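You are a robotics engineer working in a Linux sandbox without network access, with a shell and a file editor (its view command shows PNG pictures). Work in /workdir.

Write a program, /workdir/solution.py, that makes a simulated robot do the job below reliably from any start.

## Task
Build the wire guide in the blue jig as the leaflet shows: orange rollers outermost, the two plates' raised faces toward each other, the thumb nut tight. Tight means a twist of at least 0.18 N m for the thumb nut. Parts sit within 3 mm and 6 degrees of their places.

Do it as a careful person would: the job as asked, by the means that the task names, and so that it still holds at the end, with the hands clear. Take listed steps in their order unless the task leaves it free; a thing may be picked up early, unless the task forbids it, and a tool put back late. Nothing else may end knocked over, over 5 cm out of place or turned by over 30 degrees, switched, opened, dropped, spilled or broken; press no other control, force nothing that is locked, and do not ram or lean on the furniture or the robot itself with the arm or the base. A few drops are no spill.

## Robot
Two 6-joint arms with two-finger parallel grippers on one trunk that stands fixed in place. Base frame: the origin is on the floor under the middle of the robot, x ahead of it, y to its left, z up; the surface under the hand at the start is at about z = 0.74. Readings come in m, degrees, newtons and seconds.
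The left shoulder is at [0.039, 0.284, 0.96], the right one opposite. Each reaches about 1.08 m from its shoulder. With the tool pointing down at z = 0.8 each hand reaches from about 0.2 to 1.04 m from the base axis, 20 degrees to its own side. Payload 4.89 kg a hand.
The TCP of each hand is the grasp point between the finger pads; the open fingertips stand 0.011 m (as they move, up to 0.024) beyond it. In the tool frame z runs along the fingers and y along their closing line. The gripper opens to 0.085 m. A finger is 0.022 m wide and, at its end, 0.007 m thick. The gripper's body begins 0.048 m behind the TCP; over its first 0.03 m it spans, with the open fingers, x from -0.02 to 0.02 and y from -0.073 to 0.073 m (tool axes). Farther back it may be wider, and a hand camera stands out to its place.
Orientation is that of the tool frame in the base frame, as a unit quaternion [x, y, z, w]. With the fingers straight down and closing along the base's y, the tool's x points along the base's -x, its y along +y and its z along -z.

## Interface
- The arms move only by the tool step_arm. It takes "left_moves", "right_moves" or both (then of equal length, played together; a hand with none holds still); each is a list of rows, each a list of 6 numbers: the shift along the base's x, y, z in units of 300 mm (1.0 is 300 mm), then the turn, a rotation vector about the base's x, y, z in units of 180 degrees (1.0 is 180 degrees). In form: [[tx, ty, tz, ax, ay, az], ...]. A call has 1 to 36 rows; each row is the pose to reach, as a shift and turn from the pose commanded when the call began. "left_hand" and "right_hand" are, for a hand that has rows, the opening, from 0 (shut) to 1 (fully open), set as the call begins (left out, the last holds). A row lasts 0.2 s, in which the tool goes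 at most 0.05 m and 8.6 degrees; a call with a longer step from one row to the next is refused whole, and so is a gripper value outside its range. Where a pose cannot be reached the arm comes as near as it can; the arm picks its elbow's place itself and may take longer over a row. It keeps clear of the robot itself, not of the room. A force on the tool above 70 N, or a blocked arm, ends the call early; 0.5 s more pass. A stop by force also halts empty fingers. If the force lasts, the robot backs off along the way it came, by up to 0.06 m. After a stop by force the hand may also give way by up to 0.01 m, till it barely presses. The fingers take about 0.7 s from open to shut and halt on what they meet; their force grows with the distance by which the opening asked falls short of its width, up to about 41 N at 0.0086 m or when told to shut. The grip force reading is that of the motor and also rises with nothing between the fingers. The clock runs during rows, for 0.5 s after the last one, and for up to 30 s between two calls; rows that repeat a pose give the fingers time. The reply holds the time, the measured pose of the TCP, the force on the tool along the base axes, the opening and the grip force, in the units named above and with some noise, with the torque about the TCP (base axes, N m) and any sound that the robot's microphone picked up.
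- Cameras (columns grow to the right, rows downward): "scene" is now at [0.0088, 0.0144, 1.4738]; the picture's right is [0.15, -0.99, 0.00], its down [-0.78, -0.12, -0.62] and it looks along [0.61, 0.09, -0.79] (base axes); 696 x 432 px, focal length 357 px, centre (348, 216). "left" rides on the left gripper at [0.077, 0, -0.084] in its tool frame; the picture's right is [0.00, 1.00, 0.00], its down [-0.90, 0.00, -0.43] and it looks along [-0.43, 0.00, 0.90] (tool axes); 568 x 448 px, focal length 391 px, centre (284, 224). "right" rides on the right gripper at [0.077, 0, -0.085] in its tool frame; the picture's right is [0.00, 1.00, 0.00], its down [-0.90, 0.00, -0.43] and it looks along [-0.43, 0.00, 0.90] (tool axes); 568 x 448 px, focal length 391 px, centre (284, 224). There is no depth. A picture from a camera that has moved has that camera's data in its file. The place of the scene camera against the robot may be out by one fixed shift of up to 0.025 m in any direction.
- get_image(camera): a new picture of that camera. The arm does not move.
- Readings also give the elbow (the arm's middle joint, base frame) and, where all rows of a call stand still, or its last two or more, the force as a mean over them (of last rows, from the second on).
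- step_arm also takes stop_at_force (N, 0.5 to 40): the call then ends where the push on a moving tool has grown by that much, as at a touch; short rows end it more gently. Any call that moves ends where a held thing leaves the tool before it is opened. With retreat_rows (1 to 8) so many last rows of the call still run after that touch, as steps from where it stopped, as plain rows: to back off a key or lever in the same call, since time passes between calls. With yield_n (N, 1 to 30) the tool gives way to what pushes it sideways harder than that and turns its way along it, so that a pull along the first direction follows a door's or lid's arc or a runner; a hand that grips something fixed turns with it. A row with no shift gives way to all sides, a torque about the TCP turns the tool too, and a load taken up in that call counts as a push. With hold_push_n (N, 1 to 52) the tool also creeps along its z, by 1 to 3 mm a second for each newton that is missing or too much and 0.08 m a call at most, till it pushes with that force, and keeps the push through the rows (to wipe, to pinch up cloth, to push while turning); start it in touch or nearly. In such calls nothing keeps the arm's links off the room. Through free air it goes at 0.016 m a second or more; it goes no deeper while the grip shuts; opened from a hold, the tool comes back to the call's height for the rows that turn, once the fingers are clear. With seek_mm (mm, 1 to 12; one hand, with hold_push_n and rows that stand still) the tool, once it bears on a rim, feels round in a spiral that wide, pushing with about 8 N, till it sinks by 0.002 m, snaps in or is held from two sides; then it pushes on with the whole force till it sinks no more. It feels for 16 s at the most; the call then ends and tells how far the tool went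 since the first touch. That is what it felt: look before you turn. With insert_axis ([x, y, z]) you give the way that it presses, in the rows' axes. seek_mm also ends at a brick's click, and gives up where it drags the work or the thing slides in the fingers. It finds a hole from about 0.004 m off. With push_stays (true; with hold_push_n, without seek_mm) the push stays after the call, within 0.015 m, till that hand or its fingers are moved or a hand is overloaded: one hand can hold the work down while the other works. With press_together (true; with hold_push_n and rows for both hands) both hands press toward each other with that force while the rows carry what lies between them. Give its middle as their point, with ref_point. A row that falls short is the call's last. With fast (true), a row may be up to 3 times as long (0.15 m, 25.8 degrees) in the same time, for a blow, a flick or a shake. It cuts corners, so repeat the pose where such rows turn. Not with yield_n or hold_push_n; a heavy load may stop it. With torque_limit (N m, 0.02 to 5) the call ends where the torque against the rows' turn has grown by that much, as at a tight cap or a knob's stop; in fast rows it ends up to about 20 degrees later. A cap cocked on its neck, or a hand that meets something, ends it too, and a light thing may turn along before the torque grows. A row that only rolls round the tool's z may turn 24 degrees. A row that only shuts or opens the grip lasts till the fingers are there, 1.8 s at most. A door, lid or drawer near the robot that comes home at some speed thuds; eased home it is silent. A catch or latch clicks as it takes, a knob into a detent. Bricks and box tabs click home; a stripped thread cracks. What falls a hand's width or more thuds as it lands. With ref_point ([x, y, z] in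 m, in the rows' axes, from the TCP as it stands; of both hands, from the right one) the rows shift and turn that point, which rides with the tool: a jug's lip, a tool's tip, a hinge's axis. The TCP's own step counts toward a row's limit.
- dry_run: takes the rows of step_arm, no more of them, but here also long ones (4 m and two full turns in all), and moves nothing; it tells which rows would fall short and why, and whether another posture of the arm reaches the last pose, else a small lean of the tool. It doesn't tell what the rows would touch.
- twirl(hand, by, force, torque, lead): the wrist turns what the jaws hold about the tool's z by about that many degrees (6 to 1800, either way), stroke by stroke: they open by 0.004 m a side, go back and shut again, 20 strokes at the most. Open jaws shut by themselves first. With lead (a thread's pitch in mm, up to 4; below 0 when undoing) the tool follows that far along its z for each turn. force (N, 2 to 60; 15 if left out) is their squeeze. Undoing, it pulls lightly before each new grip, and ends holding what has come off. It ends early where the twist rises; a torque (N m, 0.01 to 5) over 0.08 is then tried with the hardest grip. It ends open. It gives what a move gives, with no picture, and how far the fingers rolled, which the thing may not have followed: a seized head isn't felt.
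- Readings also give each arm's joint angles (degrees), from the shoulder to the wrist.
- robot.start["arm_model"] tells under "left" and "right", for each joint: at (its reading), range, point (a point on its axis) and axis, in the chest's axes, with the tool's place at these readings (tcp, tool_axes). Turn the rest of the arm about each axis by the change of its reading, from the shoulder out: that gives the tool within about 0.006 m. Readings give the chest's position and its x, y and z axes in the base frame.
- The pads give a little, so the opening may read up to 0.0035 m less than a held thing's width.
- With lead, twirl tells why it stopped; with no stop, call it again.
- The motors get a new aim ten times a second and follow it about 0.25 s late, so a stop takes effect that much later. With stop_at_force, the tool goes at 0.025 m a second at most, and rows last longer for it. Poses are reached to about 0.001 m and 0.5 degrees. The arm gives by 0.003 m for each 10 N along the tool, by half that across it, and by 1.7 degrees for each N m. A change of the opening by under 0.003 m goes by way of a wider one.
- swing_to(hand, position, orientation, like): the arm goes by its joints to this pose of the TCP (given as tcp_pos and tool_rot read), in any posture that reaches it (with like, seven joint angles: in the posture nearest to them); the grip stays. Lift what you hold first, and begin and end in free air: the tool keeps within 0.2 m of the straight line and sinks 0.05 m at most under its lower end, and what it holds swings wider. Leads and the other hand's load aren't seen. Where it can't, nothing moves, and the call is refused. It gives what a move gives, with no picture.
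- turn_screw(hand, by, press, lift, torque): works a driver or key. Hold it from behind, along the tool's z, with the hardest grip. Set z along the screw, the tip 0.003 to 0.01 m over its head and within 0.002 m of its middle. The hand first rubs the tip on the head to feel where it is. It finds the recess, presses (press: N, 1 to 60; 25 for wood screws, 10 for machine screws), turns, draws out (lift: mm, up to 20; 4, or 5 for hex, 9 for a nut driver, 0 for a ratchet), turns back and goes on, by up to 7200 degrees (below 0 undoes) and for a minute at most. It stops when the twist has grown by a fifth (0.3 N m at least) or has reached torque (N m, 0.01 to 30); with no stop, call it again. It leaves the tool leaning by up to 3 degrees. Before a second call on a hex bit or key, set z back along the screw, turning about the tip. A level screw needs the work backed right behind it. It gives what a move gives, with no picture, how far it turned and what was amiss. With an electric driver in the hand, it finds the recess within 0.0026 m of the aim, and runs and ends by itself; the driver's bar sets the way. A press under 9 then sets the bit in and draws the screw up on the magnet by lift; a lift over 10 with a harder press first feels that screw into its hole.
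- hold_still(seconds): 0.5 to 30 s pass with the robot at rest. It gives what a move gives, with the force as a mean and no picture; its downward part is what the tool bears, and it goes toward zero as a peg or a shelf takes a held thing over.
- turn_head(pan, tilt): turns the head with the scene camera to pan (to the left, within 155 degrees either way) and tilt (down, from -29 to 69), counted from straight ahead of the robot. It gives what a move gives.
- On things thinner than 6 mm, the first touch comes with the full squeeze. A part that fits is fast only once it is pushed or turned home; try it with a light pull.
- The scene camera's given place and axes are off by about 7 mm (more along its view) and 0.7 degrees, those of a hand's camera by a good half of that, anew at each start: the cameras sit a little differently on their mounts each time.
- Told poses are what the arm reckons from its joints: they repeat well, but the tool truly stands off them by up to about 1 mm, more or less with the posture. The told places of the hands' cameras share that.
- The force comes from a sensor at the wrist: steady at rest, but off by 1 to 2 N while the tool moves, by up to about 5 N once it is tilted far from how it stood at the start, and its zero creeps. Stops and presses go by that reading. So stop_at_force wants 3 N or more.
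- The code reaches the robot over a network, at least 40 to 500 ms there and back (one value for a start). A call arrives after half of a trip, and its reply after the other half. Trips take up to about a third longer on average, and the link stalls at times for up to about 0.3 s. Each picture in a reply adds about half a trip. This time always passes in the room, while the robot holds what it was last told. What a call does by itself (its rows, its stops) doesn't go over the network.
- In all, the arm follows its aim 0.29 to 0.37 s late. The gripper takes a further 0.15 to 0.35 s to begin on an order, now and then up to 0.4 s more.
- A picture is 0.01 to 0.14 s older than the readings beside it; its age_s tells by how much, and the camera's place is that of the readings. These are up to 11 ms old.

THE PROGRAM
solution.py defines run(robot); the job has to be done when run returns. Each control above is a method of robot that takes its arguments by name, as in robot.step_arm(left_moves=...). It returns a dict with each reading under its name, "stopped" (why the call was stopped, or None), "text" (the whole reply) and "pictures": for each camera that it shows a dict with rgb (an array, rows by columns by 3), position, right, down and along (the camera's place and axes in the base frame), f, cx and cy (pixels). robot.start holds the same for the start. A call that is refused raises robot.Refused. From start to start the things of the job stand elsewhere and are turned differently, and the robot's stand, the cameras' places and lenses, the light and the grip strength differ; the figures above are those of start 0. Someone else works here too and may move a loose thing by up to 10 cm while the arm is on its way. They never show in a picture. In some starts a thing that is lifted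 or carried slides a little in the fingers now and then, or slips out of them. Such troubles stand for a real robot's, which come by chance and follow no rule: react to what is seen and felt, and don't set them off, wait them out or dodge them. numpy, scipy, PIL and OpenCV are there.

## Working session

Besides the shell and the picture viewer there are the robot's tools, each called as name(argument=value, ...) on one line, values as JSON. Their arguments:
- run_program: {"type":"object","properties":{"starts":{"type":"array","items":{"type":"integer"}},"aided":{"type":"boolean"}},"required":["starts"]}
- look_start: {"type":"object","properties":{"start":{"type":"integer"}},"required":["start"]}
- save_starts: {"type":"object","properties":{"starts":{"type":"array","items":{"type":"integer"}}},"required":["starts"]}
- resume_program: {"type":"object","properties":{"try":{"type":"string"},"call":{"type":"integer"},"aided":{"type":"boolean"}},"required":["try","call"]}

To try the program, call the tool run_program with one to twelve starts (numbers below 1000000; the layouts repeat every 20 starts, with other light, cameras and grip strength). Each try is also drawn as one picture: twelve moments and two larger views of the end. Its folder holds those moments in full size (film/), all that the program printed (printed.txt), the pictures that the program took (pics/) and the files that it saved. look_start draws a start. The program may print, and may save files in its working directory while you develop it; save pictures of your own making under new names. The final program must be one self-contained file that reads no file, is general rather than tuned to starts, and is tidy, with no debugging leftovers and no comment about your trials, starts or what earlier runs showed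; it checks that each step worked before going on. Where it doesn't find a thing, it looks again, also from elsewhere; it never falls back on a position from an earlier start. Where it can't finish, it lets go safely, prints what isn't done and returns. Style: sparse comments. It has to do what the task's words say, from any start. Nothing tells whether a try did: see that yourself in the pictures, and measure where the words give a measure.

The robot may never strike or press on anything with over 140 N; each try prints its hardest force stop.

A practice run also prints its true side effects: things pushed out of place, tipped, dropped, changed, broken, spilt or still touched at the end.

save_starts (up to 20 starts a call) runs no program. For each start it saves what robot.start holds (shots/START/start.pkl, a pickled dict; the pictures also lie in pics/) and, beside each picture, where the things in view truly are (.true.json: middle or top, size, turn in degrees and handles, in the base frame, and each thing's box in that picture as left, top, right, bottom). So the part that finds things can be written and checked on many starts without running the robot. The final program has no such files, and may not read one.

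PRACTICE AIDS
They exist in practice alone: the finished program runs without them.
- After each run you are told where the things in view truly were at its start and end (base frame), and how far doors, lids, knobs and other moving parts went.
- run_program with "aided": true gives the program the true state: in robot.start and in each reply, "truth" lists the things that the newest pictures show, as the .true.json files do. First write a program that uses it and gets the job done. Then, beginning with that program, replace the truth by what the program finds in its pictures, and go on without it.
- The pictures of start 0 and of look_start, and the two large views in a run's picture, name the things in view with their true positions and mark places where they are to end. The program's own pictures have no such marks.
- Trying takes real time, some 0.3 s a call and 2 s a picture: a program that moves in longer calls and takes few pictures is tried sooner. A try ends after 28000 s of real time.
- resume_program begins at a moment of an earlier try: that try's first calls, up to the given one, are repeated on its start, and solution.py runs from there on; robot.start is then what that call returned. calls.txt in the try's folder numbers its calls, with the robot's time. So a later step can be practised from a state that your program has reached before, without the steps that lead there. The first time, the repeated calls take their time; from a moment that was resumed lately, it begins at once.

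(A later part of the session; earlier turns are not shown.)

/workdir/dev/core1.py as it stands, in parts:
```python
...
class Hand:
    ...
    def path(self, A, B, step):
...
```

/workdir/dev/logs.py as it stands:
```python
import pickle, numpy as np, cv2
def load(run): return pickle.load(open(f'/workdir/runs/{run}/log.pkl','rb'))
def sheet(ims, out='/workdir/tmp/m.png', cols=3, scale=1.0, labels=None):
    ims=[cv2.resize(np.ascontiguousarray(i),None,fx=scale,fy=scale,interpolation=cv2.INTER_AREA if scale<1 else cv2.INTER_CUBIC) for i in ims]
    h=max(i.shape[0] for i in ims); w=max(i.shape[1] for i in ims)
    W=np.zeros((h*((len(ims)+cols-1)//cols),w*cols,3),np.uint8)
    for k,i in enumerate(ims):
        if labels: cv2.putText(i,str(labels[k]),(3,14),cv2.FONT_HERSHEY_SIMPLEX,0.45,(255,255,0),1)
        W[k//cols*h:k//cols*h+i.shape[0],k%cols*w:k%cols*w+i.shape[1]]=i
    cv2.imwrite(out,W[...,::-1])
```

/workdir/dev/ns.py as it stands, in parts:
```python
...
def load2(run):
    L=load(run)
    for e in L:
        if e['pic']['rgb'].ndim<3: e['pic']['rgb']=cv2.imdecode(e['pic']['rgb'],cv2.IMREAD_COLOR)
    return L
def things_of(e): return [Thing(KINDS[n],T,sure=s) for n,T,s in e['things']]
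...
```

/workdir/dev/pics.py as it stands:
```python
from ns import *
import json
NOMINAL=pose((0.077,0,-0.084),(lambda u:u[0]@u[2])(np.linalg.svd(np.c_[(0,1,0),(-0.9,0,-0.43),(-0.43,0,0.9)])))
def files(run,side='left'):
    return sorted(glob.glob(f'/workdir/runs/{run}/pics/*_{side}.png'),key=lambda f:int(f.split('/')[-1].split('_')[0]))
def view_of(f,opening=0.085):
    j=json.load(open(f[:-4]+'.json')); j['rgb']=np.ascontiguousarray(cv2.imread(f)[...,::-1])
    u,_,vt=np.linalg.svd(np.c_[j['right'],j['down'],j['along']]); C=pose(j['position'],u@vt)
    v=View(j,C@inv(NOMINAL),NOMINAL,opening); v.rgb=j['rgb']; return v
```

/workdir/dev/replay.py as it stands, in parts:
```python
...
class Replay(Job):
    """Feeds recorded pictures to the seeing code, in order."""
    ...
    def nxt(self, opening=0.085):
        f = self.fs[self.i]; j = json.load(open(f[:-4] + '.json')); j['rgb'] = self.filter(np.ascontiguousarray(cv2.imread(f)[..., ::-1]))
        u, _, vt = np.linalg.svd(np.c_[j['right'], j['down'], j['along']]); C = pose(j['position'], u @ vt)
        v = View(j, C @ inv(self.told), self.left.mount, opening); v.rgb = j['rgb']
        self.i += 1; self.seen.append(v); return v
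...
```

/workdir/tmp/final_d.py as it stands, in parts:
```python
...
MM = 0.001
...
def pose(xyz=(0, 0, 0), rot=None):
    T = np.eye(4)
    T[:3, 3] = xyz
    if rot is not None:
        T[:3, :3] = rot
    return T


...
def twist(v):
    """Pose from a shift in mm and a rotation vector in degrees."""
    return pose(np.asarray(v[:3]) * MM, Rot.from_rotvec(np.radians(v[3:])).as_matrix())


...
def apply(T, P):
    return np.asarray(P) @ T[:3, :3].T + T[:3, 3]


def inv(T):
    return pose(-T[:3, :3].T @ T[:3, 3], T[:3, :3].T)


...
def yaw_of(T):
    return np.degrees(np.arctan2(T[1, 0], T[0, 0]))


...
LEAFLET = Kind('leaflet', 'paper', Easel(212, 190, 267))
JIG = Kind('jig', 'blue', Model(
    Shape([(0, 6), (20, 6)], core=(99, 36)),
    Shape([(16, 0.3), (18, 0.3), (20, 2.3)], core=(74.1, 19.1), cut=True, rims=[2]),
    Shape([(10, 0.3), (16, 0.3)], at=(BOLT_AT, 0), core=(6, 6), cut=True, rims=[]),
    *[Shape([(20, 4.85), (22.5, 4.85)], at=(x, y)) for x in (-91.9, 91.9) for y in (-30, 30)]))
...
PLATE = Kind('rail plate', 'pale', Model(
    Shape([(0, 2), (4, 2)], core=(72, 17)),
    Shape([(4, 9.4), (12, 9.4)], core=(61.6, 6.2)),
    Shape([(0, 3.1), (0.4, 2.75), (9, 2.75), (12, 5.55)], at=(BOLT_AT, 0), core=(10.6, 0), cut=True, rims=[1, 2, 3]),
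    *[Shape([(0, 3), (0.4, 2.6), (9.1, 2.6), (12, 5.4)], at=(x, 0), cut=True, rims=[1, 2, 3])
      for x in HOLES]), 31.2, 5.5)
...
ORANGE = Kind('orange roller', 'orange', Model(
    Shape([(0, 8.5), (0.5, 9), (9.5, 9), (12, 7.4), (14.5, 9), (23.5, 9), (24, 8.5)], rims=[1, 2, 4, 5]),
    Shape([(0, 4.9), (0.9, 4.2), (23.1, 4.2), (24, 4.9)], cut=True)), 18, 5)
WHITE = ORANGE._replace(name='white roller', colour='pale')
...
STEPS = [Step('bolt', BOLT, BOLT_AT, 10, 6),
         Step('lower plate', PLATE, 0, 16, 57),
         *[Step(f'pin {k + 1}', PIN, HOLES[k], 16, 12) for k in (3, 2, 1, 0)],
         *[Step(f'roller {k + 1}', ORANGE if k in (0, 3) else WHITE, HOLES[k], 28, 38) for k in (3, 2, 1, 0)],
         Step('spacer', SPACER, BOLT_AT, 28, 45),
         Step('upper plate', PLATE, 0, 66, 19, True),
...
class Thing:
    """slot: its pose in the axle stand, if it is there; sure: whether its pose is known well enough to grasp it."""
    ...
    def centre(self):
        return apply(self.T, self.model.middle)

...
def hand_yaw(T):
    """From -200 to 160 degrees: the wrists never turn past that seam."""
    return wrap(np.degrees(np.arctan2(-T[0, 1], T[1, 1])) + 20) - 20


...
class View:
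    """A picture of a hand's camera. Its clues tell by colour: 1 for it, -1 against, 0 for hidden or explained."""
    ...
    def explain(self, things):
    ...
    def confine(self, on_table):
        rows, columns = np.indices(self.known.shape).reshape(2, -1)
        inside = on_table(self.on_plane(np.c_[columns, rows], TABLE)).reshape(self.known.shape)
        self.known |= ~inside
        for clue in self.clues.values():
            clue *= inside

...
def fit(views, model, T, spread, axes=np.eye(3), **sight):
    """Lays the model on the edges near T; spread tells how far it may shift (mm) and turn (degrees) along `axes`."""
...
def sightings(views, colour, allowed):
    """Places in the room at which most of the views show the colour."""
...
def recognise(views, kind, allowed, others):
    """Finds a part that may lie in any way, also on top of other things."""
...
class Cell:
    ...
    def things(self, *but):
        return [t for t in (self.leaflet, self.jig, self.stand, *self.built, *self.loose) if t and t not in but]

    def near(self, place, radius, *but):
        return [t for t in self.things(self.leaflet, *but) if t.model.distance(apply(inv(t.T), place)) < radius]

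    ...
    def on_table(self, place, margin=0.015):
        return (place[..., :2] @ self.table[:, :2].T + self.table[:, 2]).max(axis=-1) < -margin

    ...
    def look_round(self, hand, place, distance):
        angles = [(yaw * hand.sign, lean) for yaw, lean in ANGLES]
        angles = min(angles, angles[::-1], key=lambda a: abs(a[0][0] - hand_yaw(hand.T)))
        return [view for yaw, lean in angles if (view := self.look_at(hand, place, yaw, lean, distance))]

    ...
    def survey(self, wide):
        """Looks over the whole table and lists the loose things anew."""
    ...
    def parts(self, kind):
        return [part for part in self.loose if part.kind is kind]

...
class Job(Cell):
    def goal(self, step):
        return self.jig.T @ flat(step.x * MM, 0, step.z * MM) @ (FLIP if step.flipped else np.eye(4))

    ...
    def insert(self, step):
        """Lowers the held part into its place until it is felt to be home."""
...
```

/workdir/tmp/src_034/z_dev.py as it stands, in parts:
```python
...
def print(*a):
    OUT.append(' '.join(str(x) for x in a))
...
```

```bash
cd /workdir && cat > tmp/t_src.py <<'E'
import sys; sys.path.insert(0,'/workdir/dev')
from ns import *
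for run in ['022_start11','022_start15','022_start16','024_start15'][int(os.environ['PART'])::2]:
    L=[e for e in load2(run) if e['side']=='left']
    def cam(e):
        p=e['pic']; u,_,vt=np.linalg.svd(np.c_[p['right'],p['down'],p['along']]); return pose(p['position'],u@vt)
    Ms=np.array([inv(e['tool'])@cam(e) for e in L]); told=pose(np.median(Ms[:,:3,3],axis=0),Rot.from_matrix(Ms[:,:3,:3]).mean().as_matrix())
    jig=[t for t in things_of(L[-1]) if t.kind is JIG][0]; mount=L[-1]['mount']; res=[]
    # the shift between the two against the way the tool came
    d=np.array([(cam(e)@inv(told))[:3,3]-e['tool'][:3,3] for e in L])[1:]/MM; way=np.diff([e['tool'][:3,3] for e in L],axis=0); way/=np.linalg.norm(way,axis=1,keepdims=True)+1e-9
    print(run,'along the way',(d*way).sum(axis=1).mean().round(2),'mean',d.mean(axis=0).round(2),'sd',d.std(axis=0).round(2))
    yaw=np.radians([hand_yaw(e['tool']) for e in L])[1:]; P=np.array([e['tool'][:3,3] for e in L])[1:]
    for name,X in (('yaw',np.c_[np.ones(len(yaw)),np.cos(yaw),np.sin(yaw)]),('pos',np.c_[np.ones(len(yaw)),P]),('way',np.c_[np.ones(len(yaw)),way])):
        print('   left after',name,(d-X@np.linalg.lstsq(X,d,rcond=None)[0]).std(axis=0).round(2))
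    for e in L[10:]:
        if np.linalg.norm(e['tool'][:3,3]-jig.centre)>0.16: continue
        out=[]
        for tool in (e['tool'],cam(e)@inv(told)):
            v=View(e['pic'],tool,mount,e['opening']); f=fit([v],JIG.model,jig.T,[2,2,0,0,0,0],others=[t for t in things_of(e) if t.kind not in (JIG,LEAFLET)])
            out+=[*(f.T-jig.T)[:2,3]/MM,f.share,f.merit]
        if min(out[3],out[7])>40: res.append(out)
    res=np.array(res); print('  n',len(res),'tool: sd',res[:,:2].std(axis=0).round(2),'merit',res[:,3].mean().round(1),'| picture: sd',res[:,4:6].std(axis=0).round(2),'merit',res[:,7].mean().round(1),flush=True)
E
export OMP_NUM_THREADS=1 OPENBLAS_NUM_THREADS=1; (PART=0 python3 tmp/t_src.py > tmp/s0.txt 2>&1 & PART=1 python3 tmp/t_src.py > tmp/s1.txt 2>&1; wait); cat tmp/s0.txt tmp/s1.txt
```

```text
022_start11 along the way -0.05 mean [-0.56  0.15  0.01] sd [0.35 0.57 0.21]
   left after yaw [0.19 0.18 0.2 ]
   left after pos [0.34 0.54 0.21]
   left after way [0.34 0.56 0.2 ]
  n 45 tool: sd [0.26 0.41] merit 187.1 | picture: sd [0.44 0.68] merit 189.2
022_start16 along the way -0.0 mean [-0.3  -0.33  0.01] sd [0.42 0.52 0.21]
   left after yaw [0.18 0.17 0.2 ]
   left after pos [0.41 0.51 0.21]
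   left after way [0.41 0.52 0.21]
  n 63 tool: sd [0.43 0.46] merit 230.3 | picture: sd [0.53 0.61] merit 232.8
022_start15 along the way 0.04 mean [ 0.47 -0.2  -0.01] sd [0.48 0.44 0.23]
   left after yaw [0.18 0.17 0.22]
   left after pos [0.44 0.43 0.23]
   left after way [0.46 0.42 0.22]
  n 58 tool: sd [0.34 0.35] merit 193.1 | picture: sd [0.62 0.56] merit 195.2
024_start15 along the way 0.07 mean [ 0.45 -0.22  0.01] sd [0.49 0.45 0.23]
   left after yaw [0.19 0.18 0.23]
   left after pos [0.45 0.44 0.23]
   left after way [0.48 0.42 0.23]
  n 40 tool: sd [0.2  1.55] merit 144.1 | picture: sd [0.46 1.5 ] merit 145.2
```

```bash
cd /workdir && python3 - <<'E'
import sys; sys.path.insert(0,'dev')
from replay import *
r=Replay('035_start70111')
for k in (46,50,54):
    r.i=k; P=np.array([apply(r.nxt().tool,(0,0,0.085)) for _ in range(4)]); print(k,np.median(P,axis=0).round(4), P.round(3).tolist())
E
cat > tmp/t_noise.py <<'E'
import sys; sys.path.insert(0,'/workdir/dev')
from replay import *
for seed in range(int(os.environ['PART']),16,2):
    rng=np.random.default_rng(seed)
    r=Replay('035_start70111'); nxt=r.nxt
    def noisy(opening=0.0853):
        v=nxt(opening); return View(v.picture,v.tool@twist(rng.normal(size=6)*[.1,.1,.1,.06,.06,.06]),r.left.mount,opening)
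    r.nxt=noisy
    r.survey(False); out=[(t.centre.round(3)[:2].tolist(),bool(t.sure)) for t in r.parts(WHITE)]
    r.built=[Thing(s.kind,r.goal(s)) for s in STEPS[:7]]
    r.loose=[t for t in r.loose if t.slot is None and not (t.kind is PLATE and t.centre[0]<0.6) and not (t.kind is ORANGE and t.centre[1]>0) and t.kind is not WHITE]
    place=np.array([0.517,0.082,0.752]); r.i=46; views=r.look_round(r.left,place,0.085)
    for v in views: v.explain(r.things()); v.confine(r.on_table)
    allowed=lambda p: r.on_table(p) and np.linalg.norm(p - place) < 0.14
    p=recognise(views,WHITE,allowed,r.near(place,0.08)); P=np.array(sightings(views,'pale',allowed))
    print(seed,round(yaw_of(r.jig.T),2),out,'| close look',p and (p.centre.round(3),p.sure),(np.linalg.norm(P-place,axis=1)<0.02).sum(),flush=True)
E
export OMP_NUM_THREADS=1 OPENBLAS_NUM_THREADS=1; (PART=0 python3 tmp/t_noise.py > tmp/s0.txt 2>&1 & PART=1 python3 tmp/t_noise.py > tmp/s1.txt 2>&1; wait); cat tmp/s0.txt tmp/s1.txt
```

```text
46 [0.5168 0.0844 0.7523] [[0.517, 0.085, 0.753], [0.517, 0.085, 0.752], [0.517, 0.084, 0.752], [0.516, 0.084, 0.753]]
50 [0.5992 0.1384 0.762 ] [[0.6, 0.139, 0.762], [0.599, 0.138, 0.763], [0.599, 0.139, 0.762], [0.599, 0.138, 0.762]]
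54 [0.5173 0.0821 0.7522] [[0.517, 0.082, 0.752], [0.518, 0.082, 0.753], [0.516, 0.082, 0.752], [0.517, 0.081, 0.752]]
0 -90.06 [([0.516, 0.083], True), ([0.501, -0.055], True)] | close look (array([0.517, 0.083, 0.752]), np.True_) 54
2 -89.71 [([0.5, -0.054], True), ([0.516, 0.084], True)] | close look (array([0.591, 0.143, 0.765]), np.False_) 37
4 -90.77 [([0.499, -0.058], True), ([0.516, 0.079], True)] | close look (array([0.622, 0.04 , 0.754]), np.False_) 38
6 -90.31 [([0.515, 0.082], True), ([0.498, -0.055], True)] | close look (array([0.516, 0.083, 0.752]), np.True_) 46
8 -90.52 [([0.515, 0.08], True), ([0.5, -0.057], True)] | close look (array([0.516, 0.083, 0.752]), np.True_) 44
10 -90.19 [([0.501, -0.055], True), ([0.516, 0.083], True)] | close look (array([0.516, 0.083, 0.752]), np.True_) 45
12 -90.45 [([0.515, 0.081], True), ([0.499, -0.056], True)] | close look (array([0.517, 0.083, 0.752]), np.True_) 42
14 -90.15 [([0.5, -0.055], True), ([0.516, 0.082], True)] | close look (array([0.516, 0.083, 0.752]), np.True_) 51
1 -89.89 [([0.516, 0.083], True), ([0.5, -0.054], True)] | close look (array([0.516, 0.083, 0.752]), np.True_) 53
3 -89.68 [([0.5, -0.053], True), ([0.515, 0.084], True)] | close look (array([0.516, 0.082, 0.752]), np.True_) 46
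5 -90.5 [([0.515, 0.081], True), ([0.501, -0.056], True)] | close look (array([0.516, 0.083, 0.752]), np.True_) 46
7 -90.23 [([0.517, 0.081], True), ([0.501, -0.056], True)] | close look (array([0.516, 0.083, 0.752]), np.True_) 48
9 -90.84 [([0.513, 0.08], True), ([0.501, -0.058], True)] | close look (array([0.516, 0.083, 0.752]), np.True_) 42
11 -90.64 [([0.514, 0.08], True), ([0.499, -0.057], True)] | close look (array([0.516, 0.083, 0.752]), np.True_) 43
13 -90.14 [([0.516, 0.082], True), ([0.5, -0.055], True)] | close look (array([0.516, 0.083, 0.752]), np.True_) 48
15 -90.02 [([0.515, 0.082], True), ([0.499, -0.055], True)] | close look (array([0.516, 0.082, 0.752]), np.True_) 50
```

```bash
cd /workdir && cmp solution.py tmp/final_d.py && echo same && wc -l src/*.py solution.py && cat build.sh && ls tries 2>/dev/null | tail -5; ls
```

```text
same
   179 src/a_geo.py
    78 src/b_parts.py
    57 src/c_gripper.py
   369 src/d_vision.py
   119 src/e_hand.py
    68 src/f_grasps.py
   224 src/g_cell.py
   334 src/h_job.py
   126 src/z_dev.py
  1428 solution.py
  2982 total
#!/bin/bash
# usage: build.sh final | build.sh dev "python settings"
cd /workdir
if [ "$1" = final ]; then cat src/[a-y]_*.py > solution.py
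else { cat src/[a-y]_*.py; echo; echo "DROPS, DROP_CHANCE, DROP_AT, DROP_TILT, SEED, TWIRL, FLIPS, LAST, BUILT = (), 1, (0, 1), (30, 60), 0, False, False, 0, 0"; echo "$2"; cat src/z_dev.py; } > solution.py; fi
python3 -c "import ast;ast.parse(open('solution.py').read())" && wc -l solution.py
build.sh
dev
pics
runs
shots
solution.py
src
start0
tmp
```

```bash
cd /workdir && cat src/d_vision.py
```

```text
# ---------------------------------------------------------------- seeing

# share: the part of the model's visible edges that the pictures show; merit also grows with their number
Fit = namedtuple('Fit', 'T share merit')

SHARP = 12
HUES = {'red': (-2, 14), 'orange': (22.5, 10.5), 'yellow': (48, 15), 'blue': (220, 30)}


class View:
    """A picture of a hand's camera. Its clues tell by colour: 1 for it, -1 against, 0 for hidden or explained."""

    def __init__(self, picture, tool, mount, opening):
        self.soft = cv2.GaussianBlur(picture['rgb'].astype(np.float32), (0, 0), 0.7)
        self.f, self.centre = picture['f'], np.array([picture['cx'], picture['cy']]) - 0.5
        self.picture, self.tool, self.opening, self.T = picture, tool, opening, tool @ mount
        fingers = [np.array(list(product(*np.reshape(box, (3, 2))))) * MM for box in finger_boxes(opening)]
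        self.fingers = np.max([self.outline(apply(tool, P), 0) for P in fingers], axis=0)
        self.finger_gap = cv2.distanceTransform(1 - self.fingers, cv2.DIST_L2, 3)
        gx, gy = (cv2.Sobel(self.soft, cv2.CV_32F, *d) / 4 for d in ((1, 0), (0, 1)))
        xx, xy, yy = (gx * gx).sum(axis=2), (gx * gy).sum(axis=2), (gy * gy).sum(axis=2)
        self.grain = cv2.GaussianBlur(np.dstack([xx - yy, 2 * xy]) / (xx + yy + 400)[..., None], (0, 0), 1)
        self.sharp, self.known = (xx + yy > SHARP ** 2) & (self.finger_gap > 14), np.zeros_like(self.fingers)
        self.sort_colours()

    @property
    def eye(self):
        return self.T[:3, 3]

    def remounted(self, mount):
        return View(self.picture, self.tool, mount, self.opening)

    def project(self, P):
        Q = apply(inv(self.T), P)
        return self.centre + self.f * Q[..., :2] / np.maximum(Q[..., 2:], 0.01)

    def on_plane(self, uv, z):
        d = np.c_[(uv - self.centre) / self.f, np.ones(len(uv))] @ self.T[:3, :3].T
        return self.eye + d * (z - self.eye[2]) / np.minimum(d[:, 2:], -1e-3)

    def sample(self, image, uv):
        uv = uv.astype(np.float32)
        return cv2.remap(image, uv[..., 0], uv[..., 1], cv2.INTER_LINEAR)

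    def outline(self, P, grow):
        mask = np.zeros(self.soft.shape[:2], np.uint8)
        P = P[(P - self.eye) @ self.T[:3, 2] > 0.01]
        if len(P) > 2:
            cv2.fillConvexPoly(mask, cv2.convexHull(np.round(self.project(P)).astype(np.int32)), 1)
        return cv2.dilate(mask, np.ones((2 * grow + 1,) * 2, np.uint8))

    def sort_colours(self):
        free = self.finger_gap > 14
        balanced = self.soft / np.median(self.soft[self.fingers > 0], axis=0)
        sat = cv2.cvtColor(balanced, cv2.COLOR_RGB2HSV)[..., 1]
        balanced /= np.median(balanced[free & (sat <= max(0.3, np.quantile(sat[free], 0.1)))], axis=0)
        hue, sat, _ = cv2.split(cv2.cvtColor(balanced, cv2.COLOR_RGB2HSV))
        masks = {name: (sat > 0.4) & (np.abs(wrap(hue - middle)) < half) for name, (middle, half) in HUES.items()}
        light, size = balanced.min(axis=2), int(0.07 * self.f / (self.eye[2] - TABLE))
        ground = cv2.GaussianBlur(np.where(sat > 0.3, 1, light), (0, 0), 2.5) + 9 * ~free
        ground = cv2.morphologyEx(ground.astype(np.float32), cv2.MORPH_OPEN, np.ones((size, size), np.uint8))
        masks['pale'] = (sat < 0.4) & (light > 1.35 * np.maximum(ground, 0.8))
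        self.clues = {name: cv2.GaussianBlur(2 * mask.astype(np.float32) - 1, (0, 0), 1) * free
                      for name, mask in masks.items()}

    def explain(self, things):
        for thing in things:
            covered = {thing.kind.colour: thing.hull, 'pale': thing.hull}
            if thing.kind is JIG:
                covered['pale'] = apply(thing.T, LETTERING)
            if thing.kind is LEAFLET:
                covered = dict.fromkeys(self.clues, thing.hull)
            for colour in covered.keys() & self.clues.keys():
                self.clues[colour] *= 1 - self.outline(covered[colour], 4)
            if thing.kind in (JIG, STAND, PLATE):
                loops = [np.int32(self.project(apply(thing.T, P)) + 0.5) for P in thing.model.loops]
                cv2.polylines(self.known, loops, True, 1, 5)
            if thing.kind not in (STAND, PLATE):
                self.known |= self.outline(covered['pale'], 4)

    def confine(self, on_table):
        rows, columns = np.indices(self.known.shape).reshape(2, -1)
        inside = on_table(self.on_plane(np.c_[columns, rows], TABLE)).reshape(self.known.shape)
        self.known |= ~inside
        for clue in self.clues.values():
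            clue *= inside

    def stray_clue(self, kind):
        """Where colour tells nothing, a stray part shows by edges that no known thing accounts for."""
        size = int(min(kind.width, 20) * MM * self.f / (self.eye[2] - TABLE)) | 1
        edges = cv2.morphologyEx(np.uint8(self.sharp & (self.known == 0)), cv2.MORPH_CLOSE,
                                 cv2.getStructuringElement(cv2.MORPH_ELLIPSE, (size, size)))
        clue = np.where(edges, 1, np.where((self.known > 0) | (self.finger_gap <= 14), 0, -1)).astype(np.float32)
        colour = self.clues.get(kind.colour, 0)
        return np.where(colour == 0, cv2.GaussianBlur(clue, (0, 0), 1.5), colour)

    def table_points(self):
        """Points round the largest even patch, which is the table top."""
        slope = np.hypot(*np.gradient(cv2.GaussianBlur(self.soft, (0, 0), 2), axis=(0, 1))).max(axis=2)
        even = cv2.erode(np.uint8((slope < 2.2) & (self.finger_gap > 14)), np.ones((25, 25), np.uint8))
        _, labels, stats, _ = cv2.connectedComponentsWithStats(cv2.dilate(even, np.ones((19, 19), np.uint8)))
        patch = np.argwhere(labels == 1 + stats[1:, cv2.CC_STAT_AREA].argmax())[:, ::-1]
        return self.on_plane(cv2.convexHull(patch.astype(np.int32))[:, 0], TABLE)[:, :2]

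    def corners(self, thing):
        """The outermost pixels of the patch of the thing's colour."""
        _, labels = cv2.connectedComponents((self.clues[thing.kind.colour] > 0).astype(np.uint8))
        overlap = np.bincount(labels[self.outline(thing.hull, 0) > 0], minlength=labels.max() + 1)
        patch = np.argwhere((labels > 0) & (overlap[labels] > 200))[:, ::-1]
        return patch[ConvexHull(patch).vertices] if len(patch) else np.zeros((0, 2))

    def outside(self, pixels, P):
        """How far the pixels lie outside the outline of the points P."""
        sides = ConvexHull(self.project(P)).equations
        return (pixels @ sides[:, :2].T + sides[:, 2]).max(axis=1)

    def visible_edges(self, model, T, others=(), margin=12):
        P, tangents = model.edges(apply(inv(T), self.eye))
        Q = apply(T, P)
        ok = self.sample(self.finger_gap, self.project(Q)[None])[0] > margin
        for other, at in [(model, T)] + [(t.model, t.T) for t in others]:
            ok[ok] = ~hidden(Q[ok], self.eye, other, at)
        return P[ok], tangents[ok]

    def find_edges(self, P, tangents, reach):
        """For each point: the normal in the picture, the nearest strong edge along it and its strength."""
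        uv = self.project(P)
        t = self.project(P + 1e-4 * tangents) - uv
        t /= np.linalg.norm(t, axis=1, keepdims=True) + 1e-9
        n = np.c_[-t[:, 1], t[:, 0]]
        s = np.arange(-reach - 1, reach + 1.01, 0.5)
        line = uv[:, None] + n[:, None] * s[:, None]
        profile = sum(self.sample(self.soft, line + k * t[:, None]) for k in (-1, 0, 1)) / 3
        g = np.linalg.norm(profile[:, 2:] - profile[:, :-2], axis=2)
        left, mid, right, s = g[:, :-2], g[:, 1:-1], g[:, 2:], s[2:-2]
        rank = np.where((mid >= left) & (mid > right), np.sqrt(mid) * np.exp(-0.5 * (s / (0.8 * reach)) ** 2), 0)
        i, k = np.arange(len(P)), rank.argmax(axis=1)
        a, b, c = left[i, k], mid[i, k], right[i, k]
        shift = s[k] + 0.25 * np.clip((c - a) / np.maximum(2 * b - a - c, 1e-6), -1, 1)
        return n, uv + n * shift[:, None], np.where(rank[i, k] > 0, b, 0)


def solve(views, model, place, spread, reaches=(3, 2, 2, 1.5), **sight):
    """Finds x so that the model at place(x, view) lies on the edges. Also returns how well each edge point is met."""
    spread = np.asarray(spread, float)
    x, free = np.zeros(len(spread)), np.flatnonzero(spread)
    edges = [(view, *view.visible_edges(model, place(x, view), **sight)) for view in views]
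    for reach in reaches:
        H, b, met = np.diag(1 / spread[free] ** 2), x[free] / spread[free] ** 2, []
        for view, P, tangents in edges:
            if len(P) < 8:
                continue
            T = place(x, view)
            n, target, strength = view.find_edges(apply(T, P), tangents @ T[:3, :3].T, reach)
            r, *nudged = [((view.project(apply(place(at, view), P)) - target) * n).sum(axis=1)
                          for at in [x, *(x + 0.01 * np.eye(len(x))[free])]]
            J = (np.array(nudged) - r) / 0.01
            w = np.clip((strength - 4) / 16, 0, 1) / (1 + (r / (0.35 * reach)) ** 2)
            H, b = H + (J * w) @ J.T, b + (J * w) @ r
            met.extend(np.exp(-0.5 * (r / 0.6) ** 2) * np.clip(strength / 30, 0, 1))
        x[free] -= np.linalg.solve(H, b)
    return x, np.array(met or [0.0])


def align_camera(views, mount, thing, others):
    """The camera's true mount and the thing's pose that agree best with all the views, and the share of edges met."""
    place = lambda x, view: view.T @ inv(view.tool @ mount @ twist(x[:6])) @ thing.T @ twist(x[6:])
    spread, block = np.array([5, 5, 5, 1, 1, 1, 9, 9, 0.05, 0.01, 0.01, 3]), thing.model.shapes[0]
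    hull, corners = np.vstack([block.rim(k)[0] for k in block.rims]), [view.corners(thing) for view in views]
    misses = lambda x: np.hstack([x / spread] + [view.outside(pixels, apply(place(x, view), hull))
                                                 for view, pixels in zip(views, corners)])
    rough = least_squares(misses, np.zeros(12), loss='soft_l1', x_scale=spread, ftol=1e-4).x
    near_rough = lambda x, view: place(rough + x, view)
    x, met = solve(views, thing.model, near_rough, spread, (5, 4, 3, 2, 2, 1.5), others=others)
    return mount @ twist((rough + x)[:6]), thing.T @ twist((rough + x)[6:]), (met > 0.2).mean()


def place_all(poses, P):
    return P @ poses[:, :3, :3].transpose(0, 2, 1) + poses[:, None, :3, 3]


def climb(score, starts, spread, middle, rounds=40, axes=np.eye(3)):
    """Improves each of the poses by random steps about `middle`. Returns them and their scores, best first."""
    rng, poses = np.random.default_rng(0), np.array(starts)
    best = score(poses)
    for scale in np.geomspace(1, 0.08, rounds):
        step, trial = rng.normal(size=(len(poses), 6)) * spread * scale, poses.copy()
        trial[:, :3, :3] = Rot.from_rotvec(np.radians(step[:, 3:] @ axes.T)).as_matrix() @ poses[:, :3, :3]
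        trial[:, :3, 3] += (poses[:, :3, :3] - trial[:, :3, :3]) @ middle + step[:, :3] @ axes.T * MM
        new = score(trial)
        poses[new > best], best = trial[new > best], np.maximum(new, best)
    order = np.argsort(-best)
    return poses[order], best[order]


def fit(views, model, T, spread, axes=np.eye(3), **sight):
    """Lays the model on the edges near T; spread tells how far it may shift (mm) and turn (degrees) along `axes`."""
    edges = []
    for view in views:
        P, tangents = (a[::1 + len(a) // 200] for a in view.visible_edges(model, T, **sight))
        du, dv = (view.project(apply(T, P + 1e-4 * tangents)) - view.project(apply(T, P))).T
        if len(P):
            edges.append((view, P, np.c_[np.cos(2 * np.arctan2(du, -dv)), np.sin(2 * np.arctan2(du, -dv))]))
    if not edges:
        return Fit(T, 0.0, 0.0)
    aligned = lambda poses: sum((view.sample(view.grain, view.project(place_all(poses, P))) * n).sum(axis=(1, 2))
                                for view, P, n in edges)
    T = climb(aligned, [T] * 40, np.multiply(spread, 0.7), model.middle, 30, axes)[0][0]
    frame = pose(apply(T, model.middle), axes)
    place = lambda x, view=None: frame @ twist(x) @ inv(frame) @ T
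    x, met = solve(views, model, place, spread, **sight)
    return Fit(place(x), (met > 0.2).mean(), (met - 0.25).sum())


def best_fit(fits):
    return max(fits, key=lambda f: f.merit)


def support(views, colour, poses, P, weight=1.0):
    """For each pose, the mean clue under the points P, in each view."""
    Q = place_all(poses, P)
    return np.array([(view.sample(view.clues[colour], view.project(Q)) * weight).mean(axis=1) for view in views])


def cover(views, kind, poses):
    """How well each pose covers a patch of the kind's colour and size; of a plate only the upper face is bright."""
    P = kind.model.body * (1, 1, 0) + (0, 0, kind.model.height) if kind is PLATE else kind.model.body
    spill = np.maximum(support(views, kind.colour, poses, kind.model.halo), 0)
    return (support(views, kind.colour, poses, P) - spill).sum(axis=0)


def match(views, kind, starts, spread):
    return climb(lambda poses: cover(views, kind, poses), starts, spread, kind.model.middle)


def find_leaflet(views):
    """Its foot is a bright edge of the right length that ends on dark table at both sides."""
    values = [view.soft.mean(axis=2) for view in views]
    dark, bright = np.quantile(values, [0.5, 0.97])
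    for view, value in zip(views, values):
        paper = np.clip((value - (dark + bright) / 2) * 4 / (bright - dark), -1, 1)
        view.clues['paper'] = (cv2.GaussianBlur(paper, (0, 0), 1.5) * (view.finger_gap > 14)).astype(np.float32)
    sheet = LEAFLET.model
    x, s = np.linspace(-1, 1, 40) * (sheet.half - 0.006), np.linspace(0.015, 0.15, 12)
    inside = np.vstack([sheet.on_sheet(x, 0.012), sheet.on_sheet(x[0], s), sheet.on_sheet(x[-1], s)])
    outside = inside + np.repeat([(0, -0.008, -0.003), (-0.011, 0, 0), (0.011, 0, 0)], [40, 12, 12], axis=0)
    P, weight = np.vstack([inside, outside]), np.repeat([1, -1], len(inside))
    rng = np.random.default_rng(0)
    edge = np.vstack([v.on_plane(np.argwhere(np.diff(v.clues['paper'], axis=0) > 0.3)[:, ::-1], TABLE) for v in views])
    if not len(edge):
        return None
    starts = np.array([flat(*p, rng.uniform(-135, -45)) for p in rng.choice(edge, 6000)])
    rate = lambda poses: support(views, 'paper', poses, P, weight).sum(axis=0)
    poses, scores = climb(rate, starts[np.argsort(-rate(starts))[:60]], [6, 40, 0, 0, 0, 2], np.zeros(3), 120)
    return Thing(LEAFLET, poses[0]) if scores[0] > 0.5 else None


def blobs(views, kind, z, allowed):
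    """Places at height z where a patch of the kind's colour is large enough to be part of it."""
    size = np.sort(np.ptp(kind.model.hull, axis=0))
    places = []
    for view in views:
        _, _, stats, centres = cv2.connectedComponentsWithStats((view.clues[kind.colour] > 0.3).astype(np.uint8))
        P = view.on_plane(centres[1:], z)
        area = stats[1:, cv2.CC_STAT_AREA] * (np.linalg.norm(P - view.eye, axis=1) / view.f) ** 2
        places += [p for p in P[area > 0.08 * size[1] * size[2]] if allowed(p)]
    return places


def turned(kind, T, A):
    """The pose T turned by A about the thing's middle."""
    return T @ pose(kind.model.middle) @ A @ pose(-kind.model.middle)


def twins(kind, T):
    """Poses that cover about the same pixels as T."""
    turns = [np.eye(4), flat(0, 0, 0, 180)] if kind in (JIG, STAND, PLATE) else [np.eye(4)]
    if kind in (PLATE, NUT, BOLT):
        turns += [A @ FLIP for A in turns]
    return [turned(kind, T, A) for A in turns]


def spins(kind, T):
    """The turns about its own axis that a bolt may have; a lying one rests on a flat of its head."""
    if kind is not BOLT:
        return [T]
    angles = (0, 22, -22, 45) if abs(T[2, 2]) > 0.6 else [wrap(4 * np.degrees(np.arctan2(T[2, 1], T[2, 0]))) / 4]
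    return [T @ flat(0, 0, 0, angle) for angle in angles]


def find(views, kind, allowed):
    """The things of a kind that stand on the table, surest first; marks them as explained."""
    found, long = [], kind in (JIG, STAND, PLATE)
    for _ in range(4):
        places = blobs(views, kind, TABLE + kind.model.height / 2, allowed)
        if not places:
            break
        starts = [flat(x, y, TABLE, yaw) for x, y, _ in places for yaw in range(0, 180, 12 if long else 45)]
        poses, scores = match(views, kind, starts, [15, 15, 0, 0, 0, 8] if long else [5, 5, 0, 0, 0, 0])
        if scores[0] < 0.4:
            break
        best = best_fit(fit(views, kind.model, T, [3, 3, 0, 0, 0, 2 * long]) for T in twins(kind, poses[0]))
        found.append((best.share * min(scores[0], 1.5), Thing(kind, best.T, sure=best.share > 0.5 and scores[0] > 0.7)))
        for view in views:
            view.explain([found[-1][1]])
    return [thing for _, thing in sorted(found, key=lambda f: -f[0])]


def sightings(views, colour, allowed):
    """Places in the room at which most of the views show the colour."""
    rng, P = np.random.default_rng(0), [np.zeros((1, 3))]
    for view in views:
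        pixels = np.argwhere(view.clues[colour] > 0.5)[:, ::-1]
        if len(pixels):
            P.append(view.on_plane(rng.choice(pixels, 2000), TABLE + rng.uniform(0.002, 0.08, (2000, 1))))
    P = np.vstack(P)
    P = P[np.argsort(-sum(view.sample(view.clues[colour], view.project(P)[None])[0] for view in views))]
    _, firsts = np.unique(np.round(P / 0.006), axis=0, return_index=True)
    return list(islice(filter(allowed, P[np.sort(firsts)]), 200))


def distinct(kind, poses):
    hull, kept = kind.model.hull, []
    ends = hull[[0, len(hull) // 2]] if kind is PLATE else [(0, 0, 0), (0, 0, kind.model.height)]
    for T in poses:
        if all(np.linalg.norm(apply(T, ends) - apply(U, ends), axis=1).max() > 6 * MM for U in kept):
            kept.append(T)
    return kept[:16]


def recognise(views, kind, allowed, others):
    """Finds a part that may lie in any way, also on top of other things."""
    for view in views:
        view.clues[kind.colour] = view.stray_clue(kind)
    ways = [turn('z', yaw) @ turn('y', 0 if kind is PLATE else 90) for yaw in range(0, 360, 15)]
    ways += [np.eye(3), turn('x', 180)] * (kind is not PLATE)
    ways += [turn('z', yaw) @ turn('y', tilt) for yaw in range(0, 360, 30) for tilt in (25, 55) if kind in (PIN, BOLT)]
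    sunk = lambda T: -min(t.model.distance(apply(inv(t.T) @ T, kind.model.body)).min() for t in others) if others else 0
    places = sightings(views, kind.colour, allowed)
    if not places:
        return None
    starts = np.array([[pose(p - R @ kind.model.middle, R) for p in places] for R in ways])
    starts = np.vstack([poses[np.argsort(-cover(views, kind, poses))[:8]] for poses in starts])
    poses, scores = match(views, kind, starts, [4, 4, 4, 4, 4, 6])
    scores = scores * [allowed(apply(T, kind.model.middle)) and sunk(T) < 6 * MM for T in poses]
    if scores.max() < 0.2:
        return None
    refit = lambda T, scale: fit(views, kind.model, T, np.array([2, 2, 2, 6, 6, 6]) * scale, others=others)
    covered = lambda f: cover(views, kind, np.array(twins(kind, f.T))).max()
    worth = lambda f: f.merit + 60 * covered(f) - 40 * max(sunk(f.T) / MM - 2, 0)
    fits = sorted((refit(T, 1) for T in distinct(kind, poses[scores > 0.65 * scores.max()])), key=worth)
    best = max((refit(S, 1) for f in fits[-3:] for T in twins(kind, f.T) for S in spins(kind, T)), key=worth)
    best = refit(spins(kind, best.T)[0], 0.5)
    sure = covered(best) > 1.4 and best.share > 0.33
    return Thing(kind, settled(kind, best.T), sure=sure) if covered(best) > 0.6 else None


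def settled(kind, T):
    """A pose that is close to resting on the table is put right on it."""
    if apply(T, kind.model.hull)[:, 2].min() > TABLE + 2.5 * MM:
        return T
    axis, middle = T[:3, 2], apply(T, kind.model.middle)
    rests = [np.array([0, 0, np.sign(axis[2])])] + [np.r_[axis[:2], -0.06 * (kind is BOLT)]] * (kind is not PLATE)
    rest = max(rests, key=lambda r: r @ axis)
    if rest @ axis > np.cos(np.radians(5 if kind is PLATE else 8)) ** 2:
        T = pose(middle, Rot.from_rotvec(np.cross(axis, rest)).as_matrix()) @ pose(-middle) @ T
    return raised(T, TABLE - apply(T, kind.model.hull)[:, 2].min())
```

```bash
cd /workdir && cat src/g_cell.py; cat tmp/t_noise.py
```

```text
# ---------------------------------------------------------------- the work place

HIGH = 1.05
# x, y, yaw, lean of the left hand: the usual round, and a wider one that looks from other sides
ROUND = [(0.6, 0.38, 0, 10), (0.35, 0.38, 0, 0), (0.35, 0.1, 0, 0), (0.35, -0.18, 0, 0), (0.6, -0.18, 0, 10),
         (0.6, 0.1, 0, 10)]
WIDE_ROUND = [(0.74, 0.55, -60, 0), (0.6, 0.66, 0, 5), (0.35, 0.64, 0, 0), (0.45, 0.25, -90, 0), (0.3, -0.22, -60, 5),
              (0.55, -0.22, -45, 20), (0.7, -0.05, -30, 10), (0.78, 0.2, -90, 0), (0.7, 0.1, 80, 0)]
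# yaw and lean of close views
ANGLES = [(70, 0), (10, -15), (-45, 15), (-90, 0)]


class Cell:
    """Knows where things are, and moves the hands among them."""

    def __init__(self, robot):
        self.robot, self.left, self.right = robot, Hand(robot, 'left'), Hand(robot, 'right')
        self.table = self.leaflet = self.jig = self.stand = None
        self.loose, self.built, self.bad_grasps, self.doubts = [], [], [], 0

    def things(self, *but):
        return [t for t in (self.leaflet, self.jig, self.stand, *self.built, *self.loose) if t and t not in but]

    def near(self, place, radius, *but):
        return [t for t in self.things(self.leaflet, *but) if t.model.distance(apply(inv(t.T), place)) < radius]

    def room(self, P, part):
        """How far each of the points is from all things but the part."""
        return np.min([t.model.distance(apply(inv(t.T), P)) for t in self.things(part)], axis=0)

    def on_table(self, place, margin=0.015):
        return (place[..., :2] @ self.table[:, :2].T + self.table[:, 2]).max(axis=-1) < -margin

    def needed(self, kind):
        return sum(step.kind is kind for step in STEPS[len(self.built):])

    def park(self, hand):
        goal = hand_pose((0.35, 0.52 * hand.sign, HIGH), 0)
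        if np.linalg.norm(hand.T[:3, 3] - goal[:3, 3]) > 0.01:
            self.carry(hand, goal)

    def make_way(self, hand):
        self.park(self.right if hand is self.left else self.left)

    def reaches(self, hand, T):
        self.make_way(hand)
        return hand.reaches(T)

    def travel(self, hand, goal, opening=None):
        self.make_way(hand)
        self.carry(hand, goal, opening)

    def carry(self, hand, goal, opening=None):
        """Up, across at the lowest height that clears everything, and down."""
        points, things = hand.points(max(hand.opening, opening or 0)), self.things(hand.part)
        z = max(T[2, 3] + TABLE + 0.04 - apply(T, points)[:, 2].min() for T in (hand.T, goal))
        for z in np.arange(z, z + 0.35, 0.012):
            A, B = (raised(T, max(0, z - T[2, 3])) for T in (hand.T, goal))
            way = [A, *hand.upright(A), *hand.upright(B), B]
            if gaps([A] + along(way, 0.015), points, things).min() > (0.02 if hand.part else 0.012):
                break
        way = way[int(A[2, 3] - hand.T[2, 3] < MM):] + [goal] * int(B[2, 3] - goal[2, 3] > MM)
        if opening is not None and way[0] is A and gaps([hand.T], points, things)[0] < 0.012:
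            hand.move(way.pop(0))
        hand.move(*way, opening=opening)

    def look_at(self, hand, place, yaw, lean, distance):
        """A picture of the place from as near to this yaw, lean and distance as the hand can come."""
        changes = product((0, -15, 15, -30, 30, -50, 50), (0, 10, 20, 30), (0, 0.03, 0.06, 0.1, 0.16))
        for a, b, c in sorted(changes, key=lambda v: abs(v[0]) / 20 + v[1] / 10 + v[2] / 0.04):
            T = hand_pose(place, yaw + a, lean + b) @ pose((0, 0, -distance - c))
            clear = hand.near_enough(T) and gaps([T], hand_points(0.085), self.things())[0] > 0.015
            if clear and self.reaches(hand, T):
                self.travel(hand, T, 0.085)
                return hand.look()
        return None

    def look_round(self, hand, place, distance):
        angles = [(yaw * hand.sign, lean) for yaw, lean in ANGLES]
        angles = min(angles, angles[::-1], key=lambda a: abs(a[0][0] - hand_yaw(hand.T)))
        return [view for yaw, lean in angles if (view := self.look_at(hand, place, yaw, lean, distance))]

    def overlook(self, stations):
        views = []
        for x, y, yaw, lean in stations:
            self.travel(self.left, hand_pose((x, y, HIGH), yaw, lean), 0.085)
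            views.append(self.left.look())
        return views

    def calibrate(self, hand, thing):
        """Finds how the hand's camera truly sits, by a thing of known shape. Returns the thing's pose and the views."""
        views = self.look_round(hand, apply(thing.T, (0, 0, thing.model.height)), 0.09)
        for view in views:
            view.explain([t for t in self.things(thing) if t.slot is None])
        if len(views) > 1:
            mount, T, share = align_camera(views, hand.mount, thing, self.near(thing.centre, 0.15, thing))
            if share > 0.55:
                hand.mount, hand.calibrated = mount, True
                return T, [view.remounted(mount) for view in views]
        raise Trouble(f'the {hand.side} camera could not be checked against the {thing.kind.name}')

    def find_jig(self, views):
        """Finds the leaflet and the jig, and sets the left camera right by the jig."""
        self.leaflet = find_leaflet(views)
        for view in views:
            view.explain(self.things(self.jig))
        self.jig = next(iter(find(views, JIG, self.on_table)), None)
        if not self.jig:
            raise Trouble('the jig is not in sight')
        T, close = self.calibrate(self.left, self.jig)
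        self.jig.T = max(twins(JIG, T), key=lambda T: fit(close, POCKET, T, [0.5, 0.5, 0, 0, 0, 0]).merit)
        views = [view.remounted(self.left.mount) for view in views]
        self.leaflet = find_leaflet(views)
        return views

    def find_stand(self, views):
        """Finds the axle stand, and sees from its side what it holds and so which end is which."""
        before, self.stand = self.stand, next(iter(find(views, STAND, self.on_table)), None)
        view = self.stand and self.look_at(self.left, self.stand.centre, across(self.stand.T), 15, 0.13)
        options = []
        for T in twins(STAND, self.stand.T) if view else ():
            found = best_fit(fit([view], STAND.model, T @ pose((x * MM, 0, 0)), [4, 4, 0, 0, 0, 1.5])
                             for x in (-14, -7, 0, 7, 14))
            parts = [Thing(kind, found.T @ slot, slot) for kind, slot in SLOTS]
            fits = [fit([view], t.model, t.T, [0.5, 0.5, 0.3, 1.5, 1.5, 0], others=[Thing(STAND, found.T)])
                    for t in parts]
            parts = [t for t, f in zip(parts, fits) if f.share > 0.5]
            as_before = bool(before) and T[:3, 0] @ before.T[:3, 0] > 0.9
            if found.share > 0.4:
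                options.append(((as_before, found.merit + sum(max(f.merit, 0) for f in fits)), found.T, parts))
        if not options:
            self.stand = before
            raise Trouble('the axle stand is not in sight')
        _, self.stand.T, self.loose = max(options, key=lambda option: option[0])

    def survey(self, wide):
        """Looks over the whole table and lists the loose things anew."""
        views = self.overlook(ROUND)
        self.table = ConvexHull(np.vstack([view.table_points() for view in views])).equations
        views += self.overlook(WIDE_ROUND * wide)
        if not self.left.calibrated:
            views = self.find_jig(views)
        for view in views:
            view.explain(self.things(self.stand, *self.loose))
        self.find_stand(views)
        for view in views:
            view.explain([self.stand] + self.loose)
        for kind in STANDING:
            self.loose += find(views, kind, self.on_table)[:self.needed(kind)]
        for plate in self.parts(PLATE):
            plate.sure = False
        return views

    def parts(self, kind):
        return [part for part in self.loose if part.kind is kind]

    def lacks(self, kind):
        return len(self.parts(kind)) < self.needed(kind)

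    def search(self, kind, views, way):
        """Looks closely wherever the views show something like a lost part, and along the way that it was carried."""
        places = []
        for view in views:
            view.confine(self.on_table)
        for _ in range(2):
            if found := recognise(views, kind, self.on_table, []):
                places.append(found.centre)
                for view in views:
                    view.explain([found])
        for place in places + [np.r_[place[:2], TABLE + 0.02] for place in way]:
            if self.lacks(kind) and (part := self.examine(kind, place)):
                self.loose.append(part)

    def examine(self, kind, place):
        """Finds out from several sides how a part lies that is at or near the place. None if there is none."""
        for _ in range(3):
            views = self.look_round(self.left, place, 0.085)
            for view in views:
                view.explain(self.things())
                view.confine(self.on_table)
            allowed = lambda p: self.on_table(p) and np.linalg.norm(p - place) < 0.14
            part = recognise(views, kind, allowed, self.near(place, 0.08))
            if not part:
                break
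            if np.linalg.norm(part.centre - place) < 0.04:
                return part if part.sure else None
            place = part.centre
        return None

    def make_sure(self, kind):
        for part in self.parts(kind):
            if not part.sure:
                self.loose.remove(part)
                self.loose += filter(None, [self.examine(kind, part.centre)])

    def move_stand(self, T):
        self.stand.T = T
        for part in self.loose:
            if part.slot is not None:
                part.T = T @ part.slot

    def check_place(self, view, part):
        """Refines the part's place by a view from right above it. Tells whether it is there."""
        if part.slot is not None:
            others = self.near(self.stand.centre, 0.1, self.stand)
            stand = fit([view], STAND.model, self.stand.T, [3, 3, 0.3, 0, 0, 1.5], others=others)
            if stand.share < 0.45:
                raise Trouble('the axle stand is not where it was')
            self.move_stand(stand.T)
            return True
        yaw = 3 if part.kind is BOLT else 2 if part.kind is PLATE or 15 < tilt_of(part.T) < 165 else 0
        spread, others = [3, 3, 0.2, 0, 0, yaw], self.near(part.centre, 0.06, part)
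        found, *rivals = [best_fit(fit([view], part.model, S, spread, others=others) for S in spins(part.kind, T))
                          for T in twins(part.kind, part.T)]
        if found.share < (0.33 if part.kind in (PIN, BOLT) else 0.5) or any(f.merit > found.merit for f in rivals):
            return False
        part.T = found.T
        view.explain(self.things())
        close = lambda p: np.linalg.norm(p - part.centre) < 0.09
        if any(t.sure for kind in STANDING for t in find([view], kind, close)):
            raise Trouble('something has been put beside the ' + part.kind.name)
        return True

import sys; sys.path.insert(0,'/workdir/dev')
from replay import *
for seed in range(int(os.environ['PART']),16,2):
    rng=np.random.default_rng(seed)
    r=Replay('035_start70111'); nxt=r.nxt
    def noisy(opening=0.0853):
        v=nxt(opening); return View(v.picture,v.tool@twist(rng.normal(size=6)*[.1,.1,.1,.06,.06,.06]),r.left.mount,opening)
    r.nxt=noisy
    r.survey(False); out=[(t.centre.round(3)[:2].tolist(),bool(t.sure)) for t in r.parts(WHITE)]
    r.built=[Thing(s.kind,r.goal(s)) for s in STEPS[:7]]
    r.loose=[t for t in r.loose if t.slot is None and not (t.kind is PLATE and t.centre[0]<0.6) and not (t.kind is ORANGE and t.centre[1]>0) and t.kind is not WHITE]
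    place=np.array([0.517,0.082,0.752]); r.i=46; views=r.look_round(r.left,place,0.085)
    for v in views: v.explain(r.things()); v.confine(r.on_table)
    allowed=lambda p: r.on_table(p) and np.linalg.norm(p - place) < 0.14
    p=recognise(views,WHITE,allowed,r.near(place,0.08)); P=np.array(sightings(views,'pale',allowed))
    print(seed,round(yaw_of(r.jig.T),2),out,'| close look',p and (p.centre.round(3),p.sure),(np.linalg.norm(P-place,axis=1)<0.02).sum(),flush=True)
```

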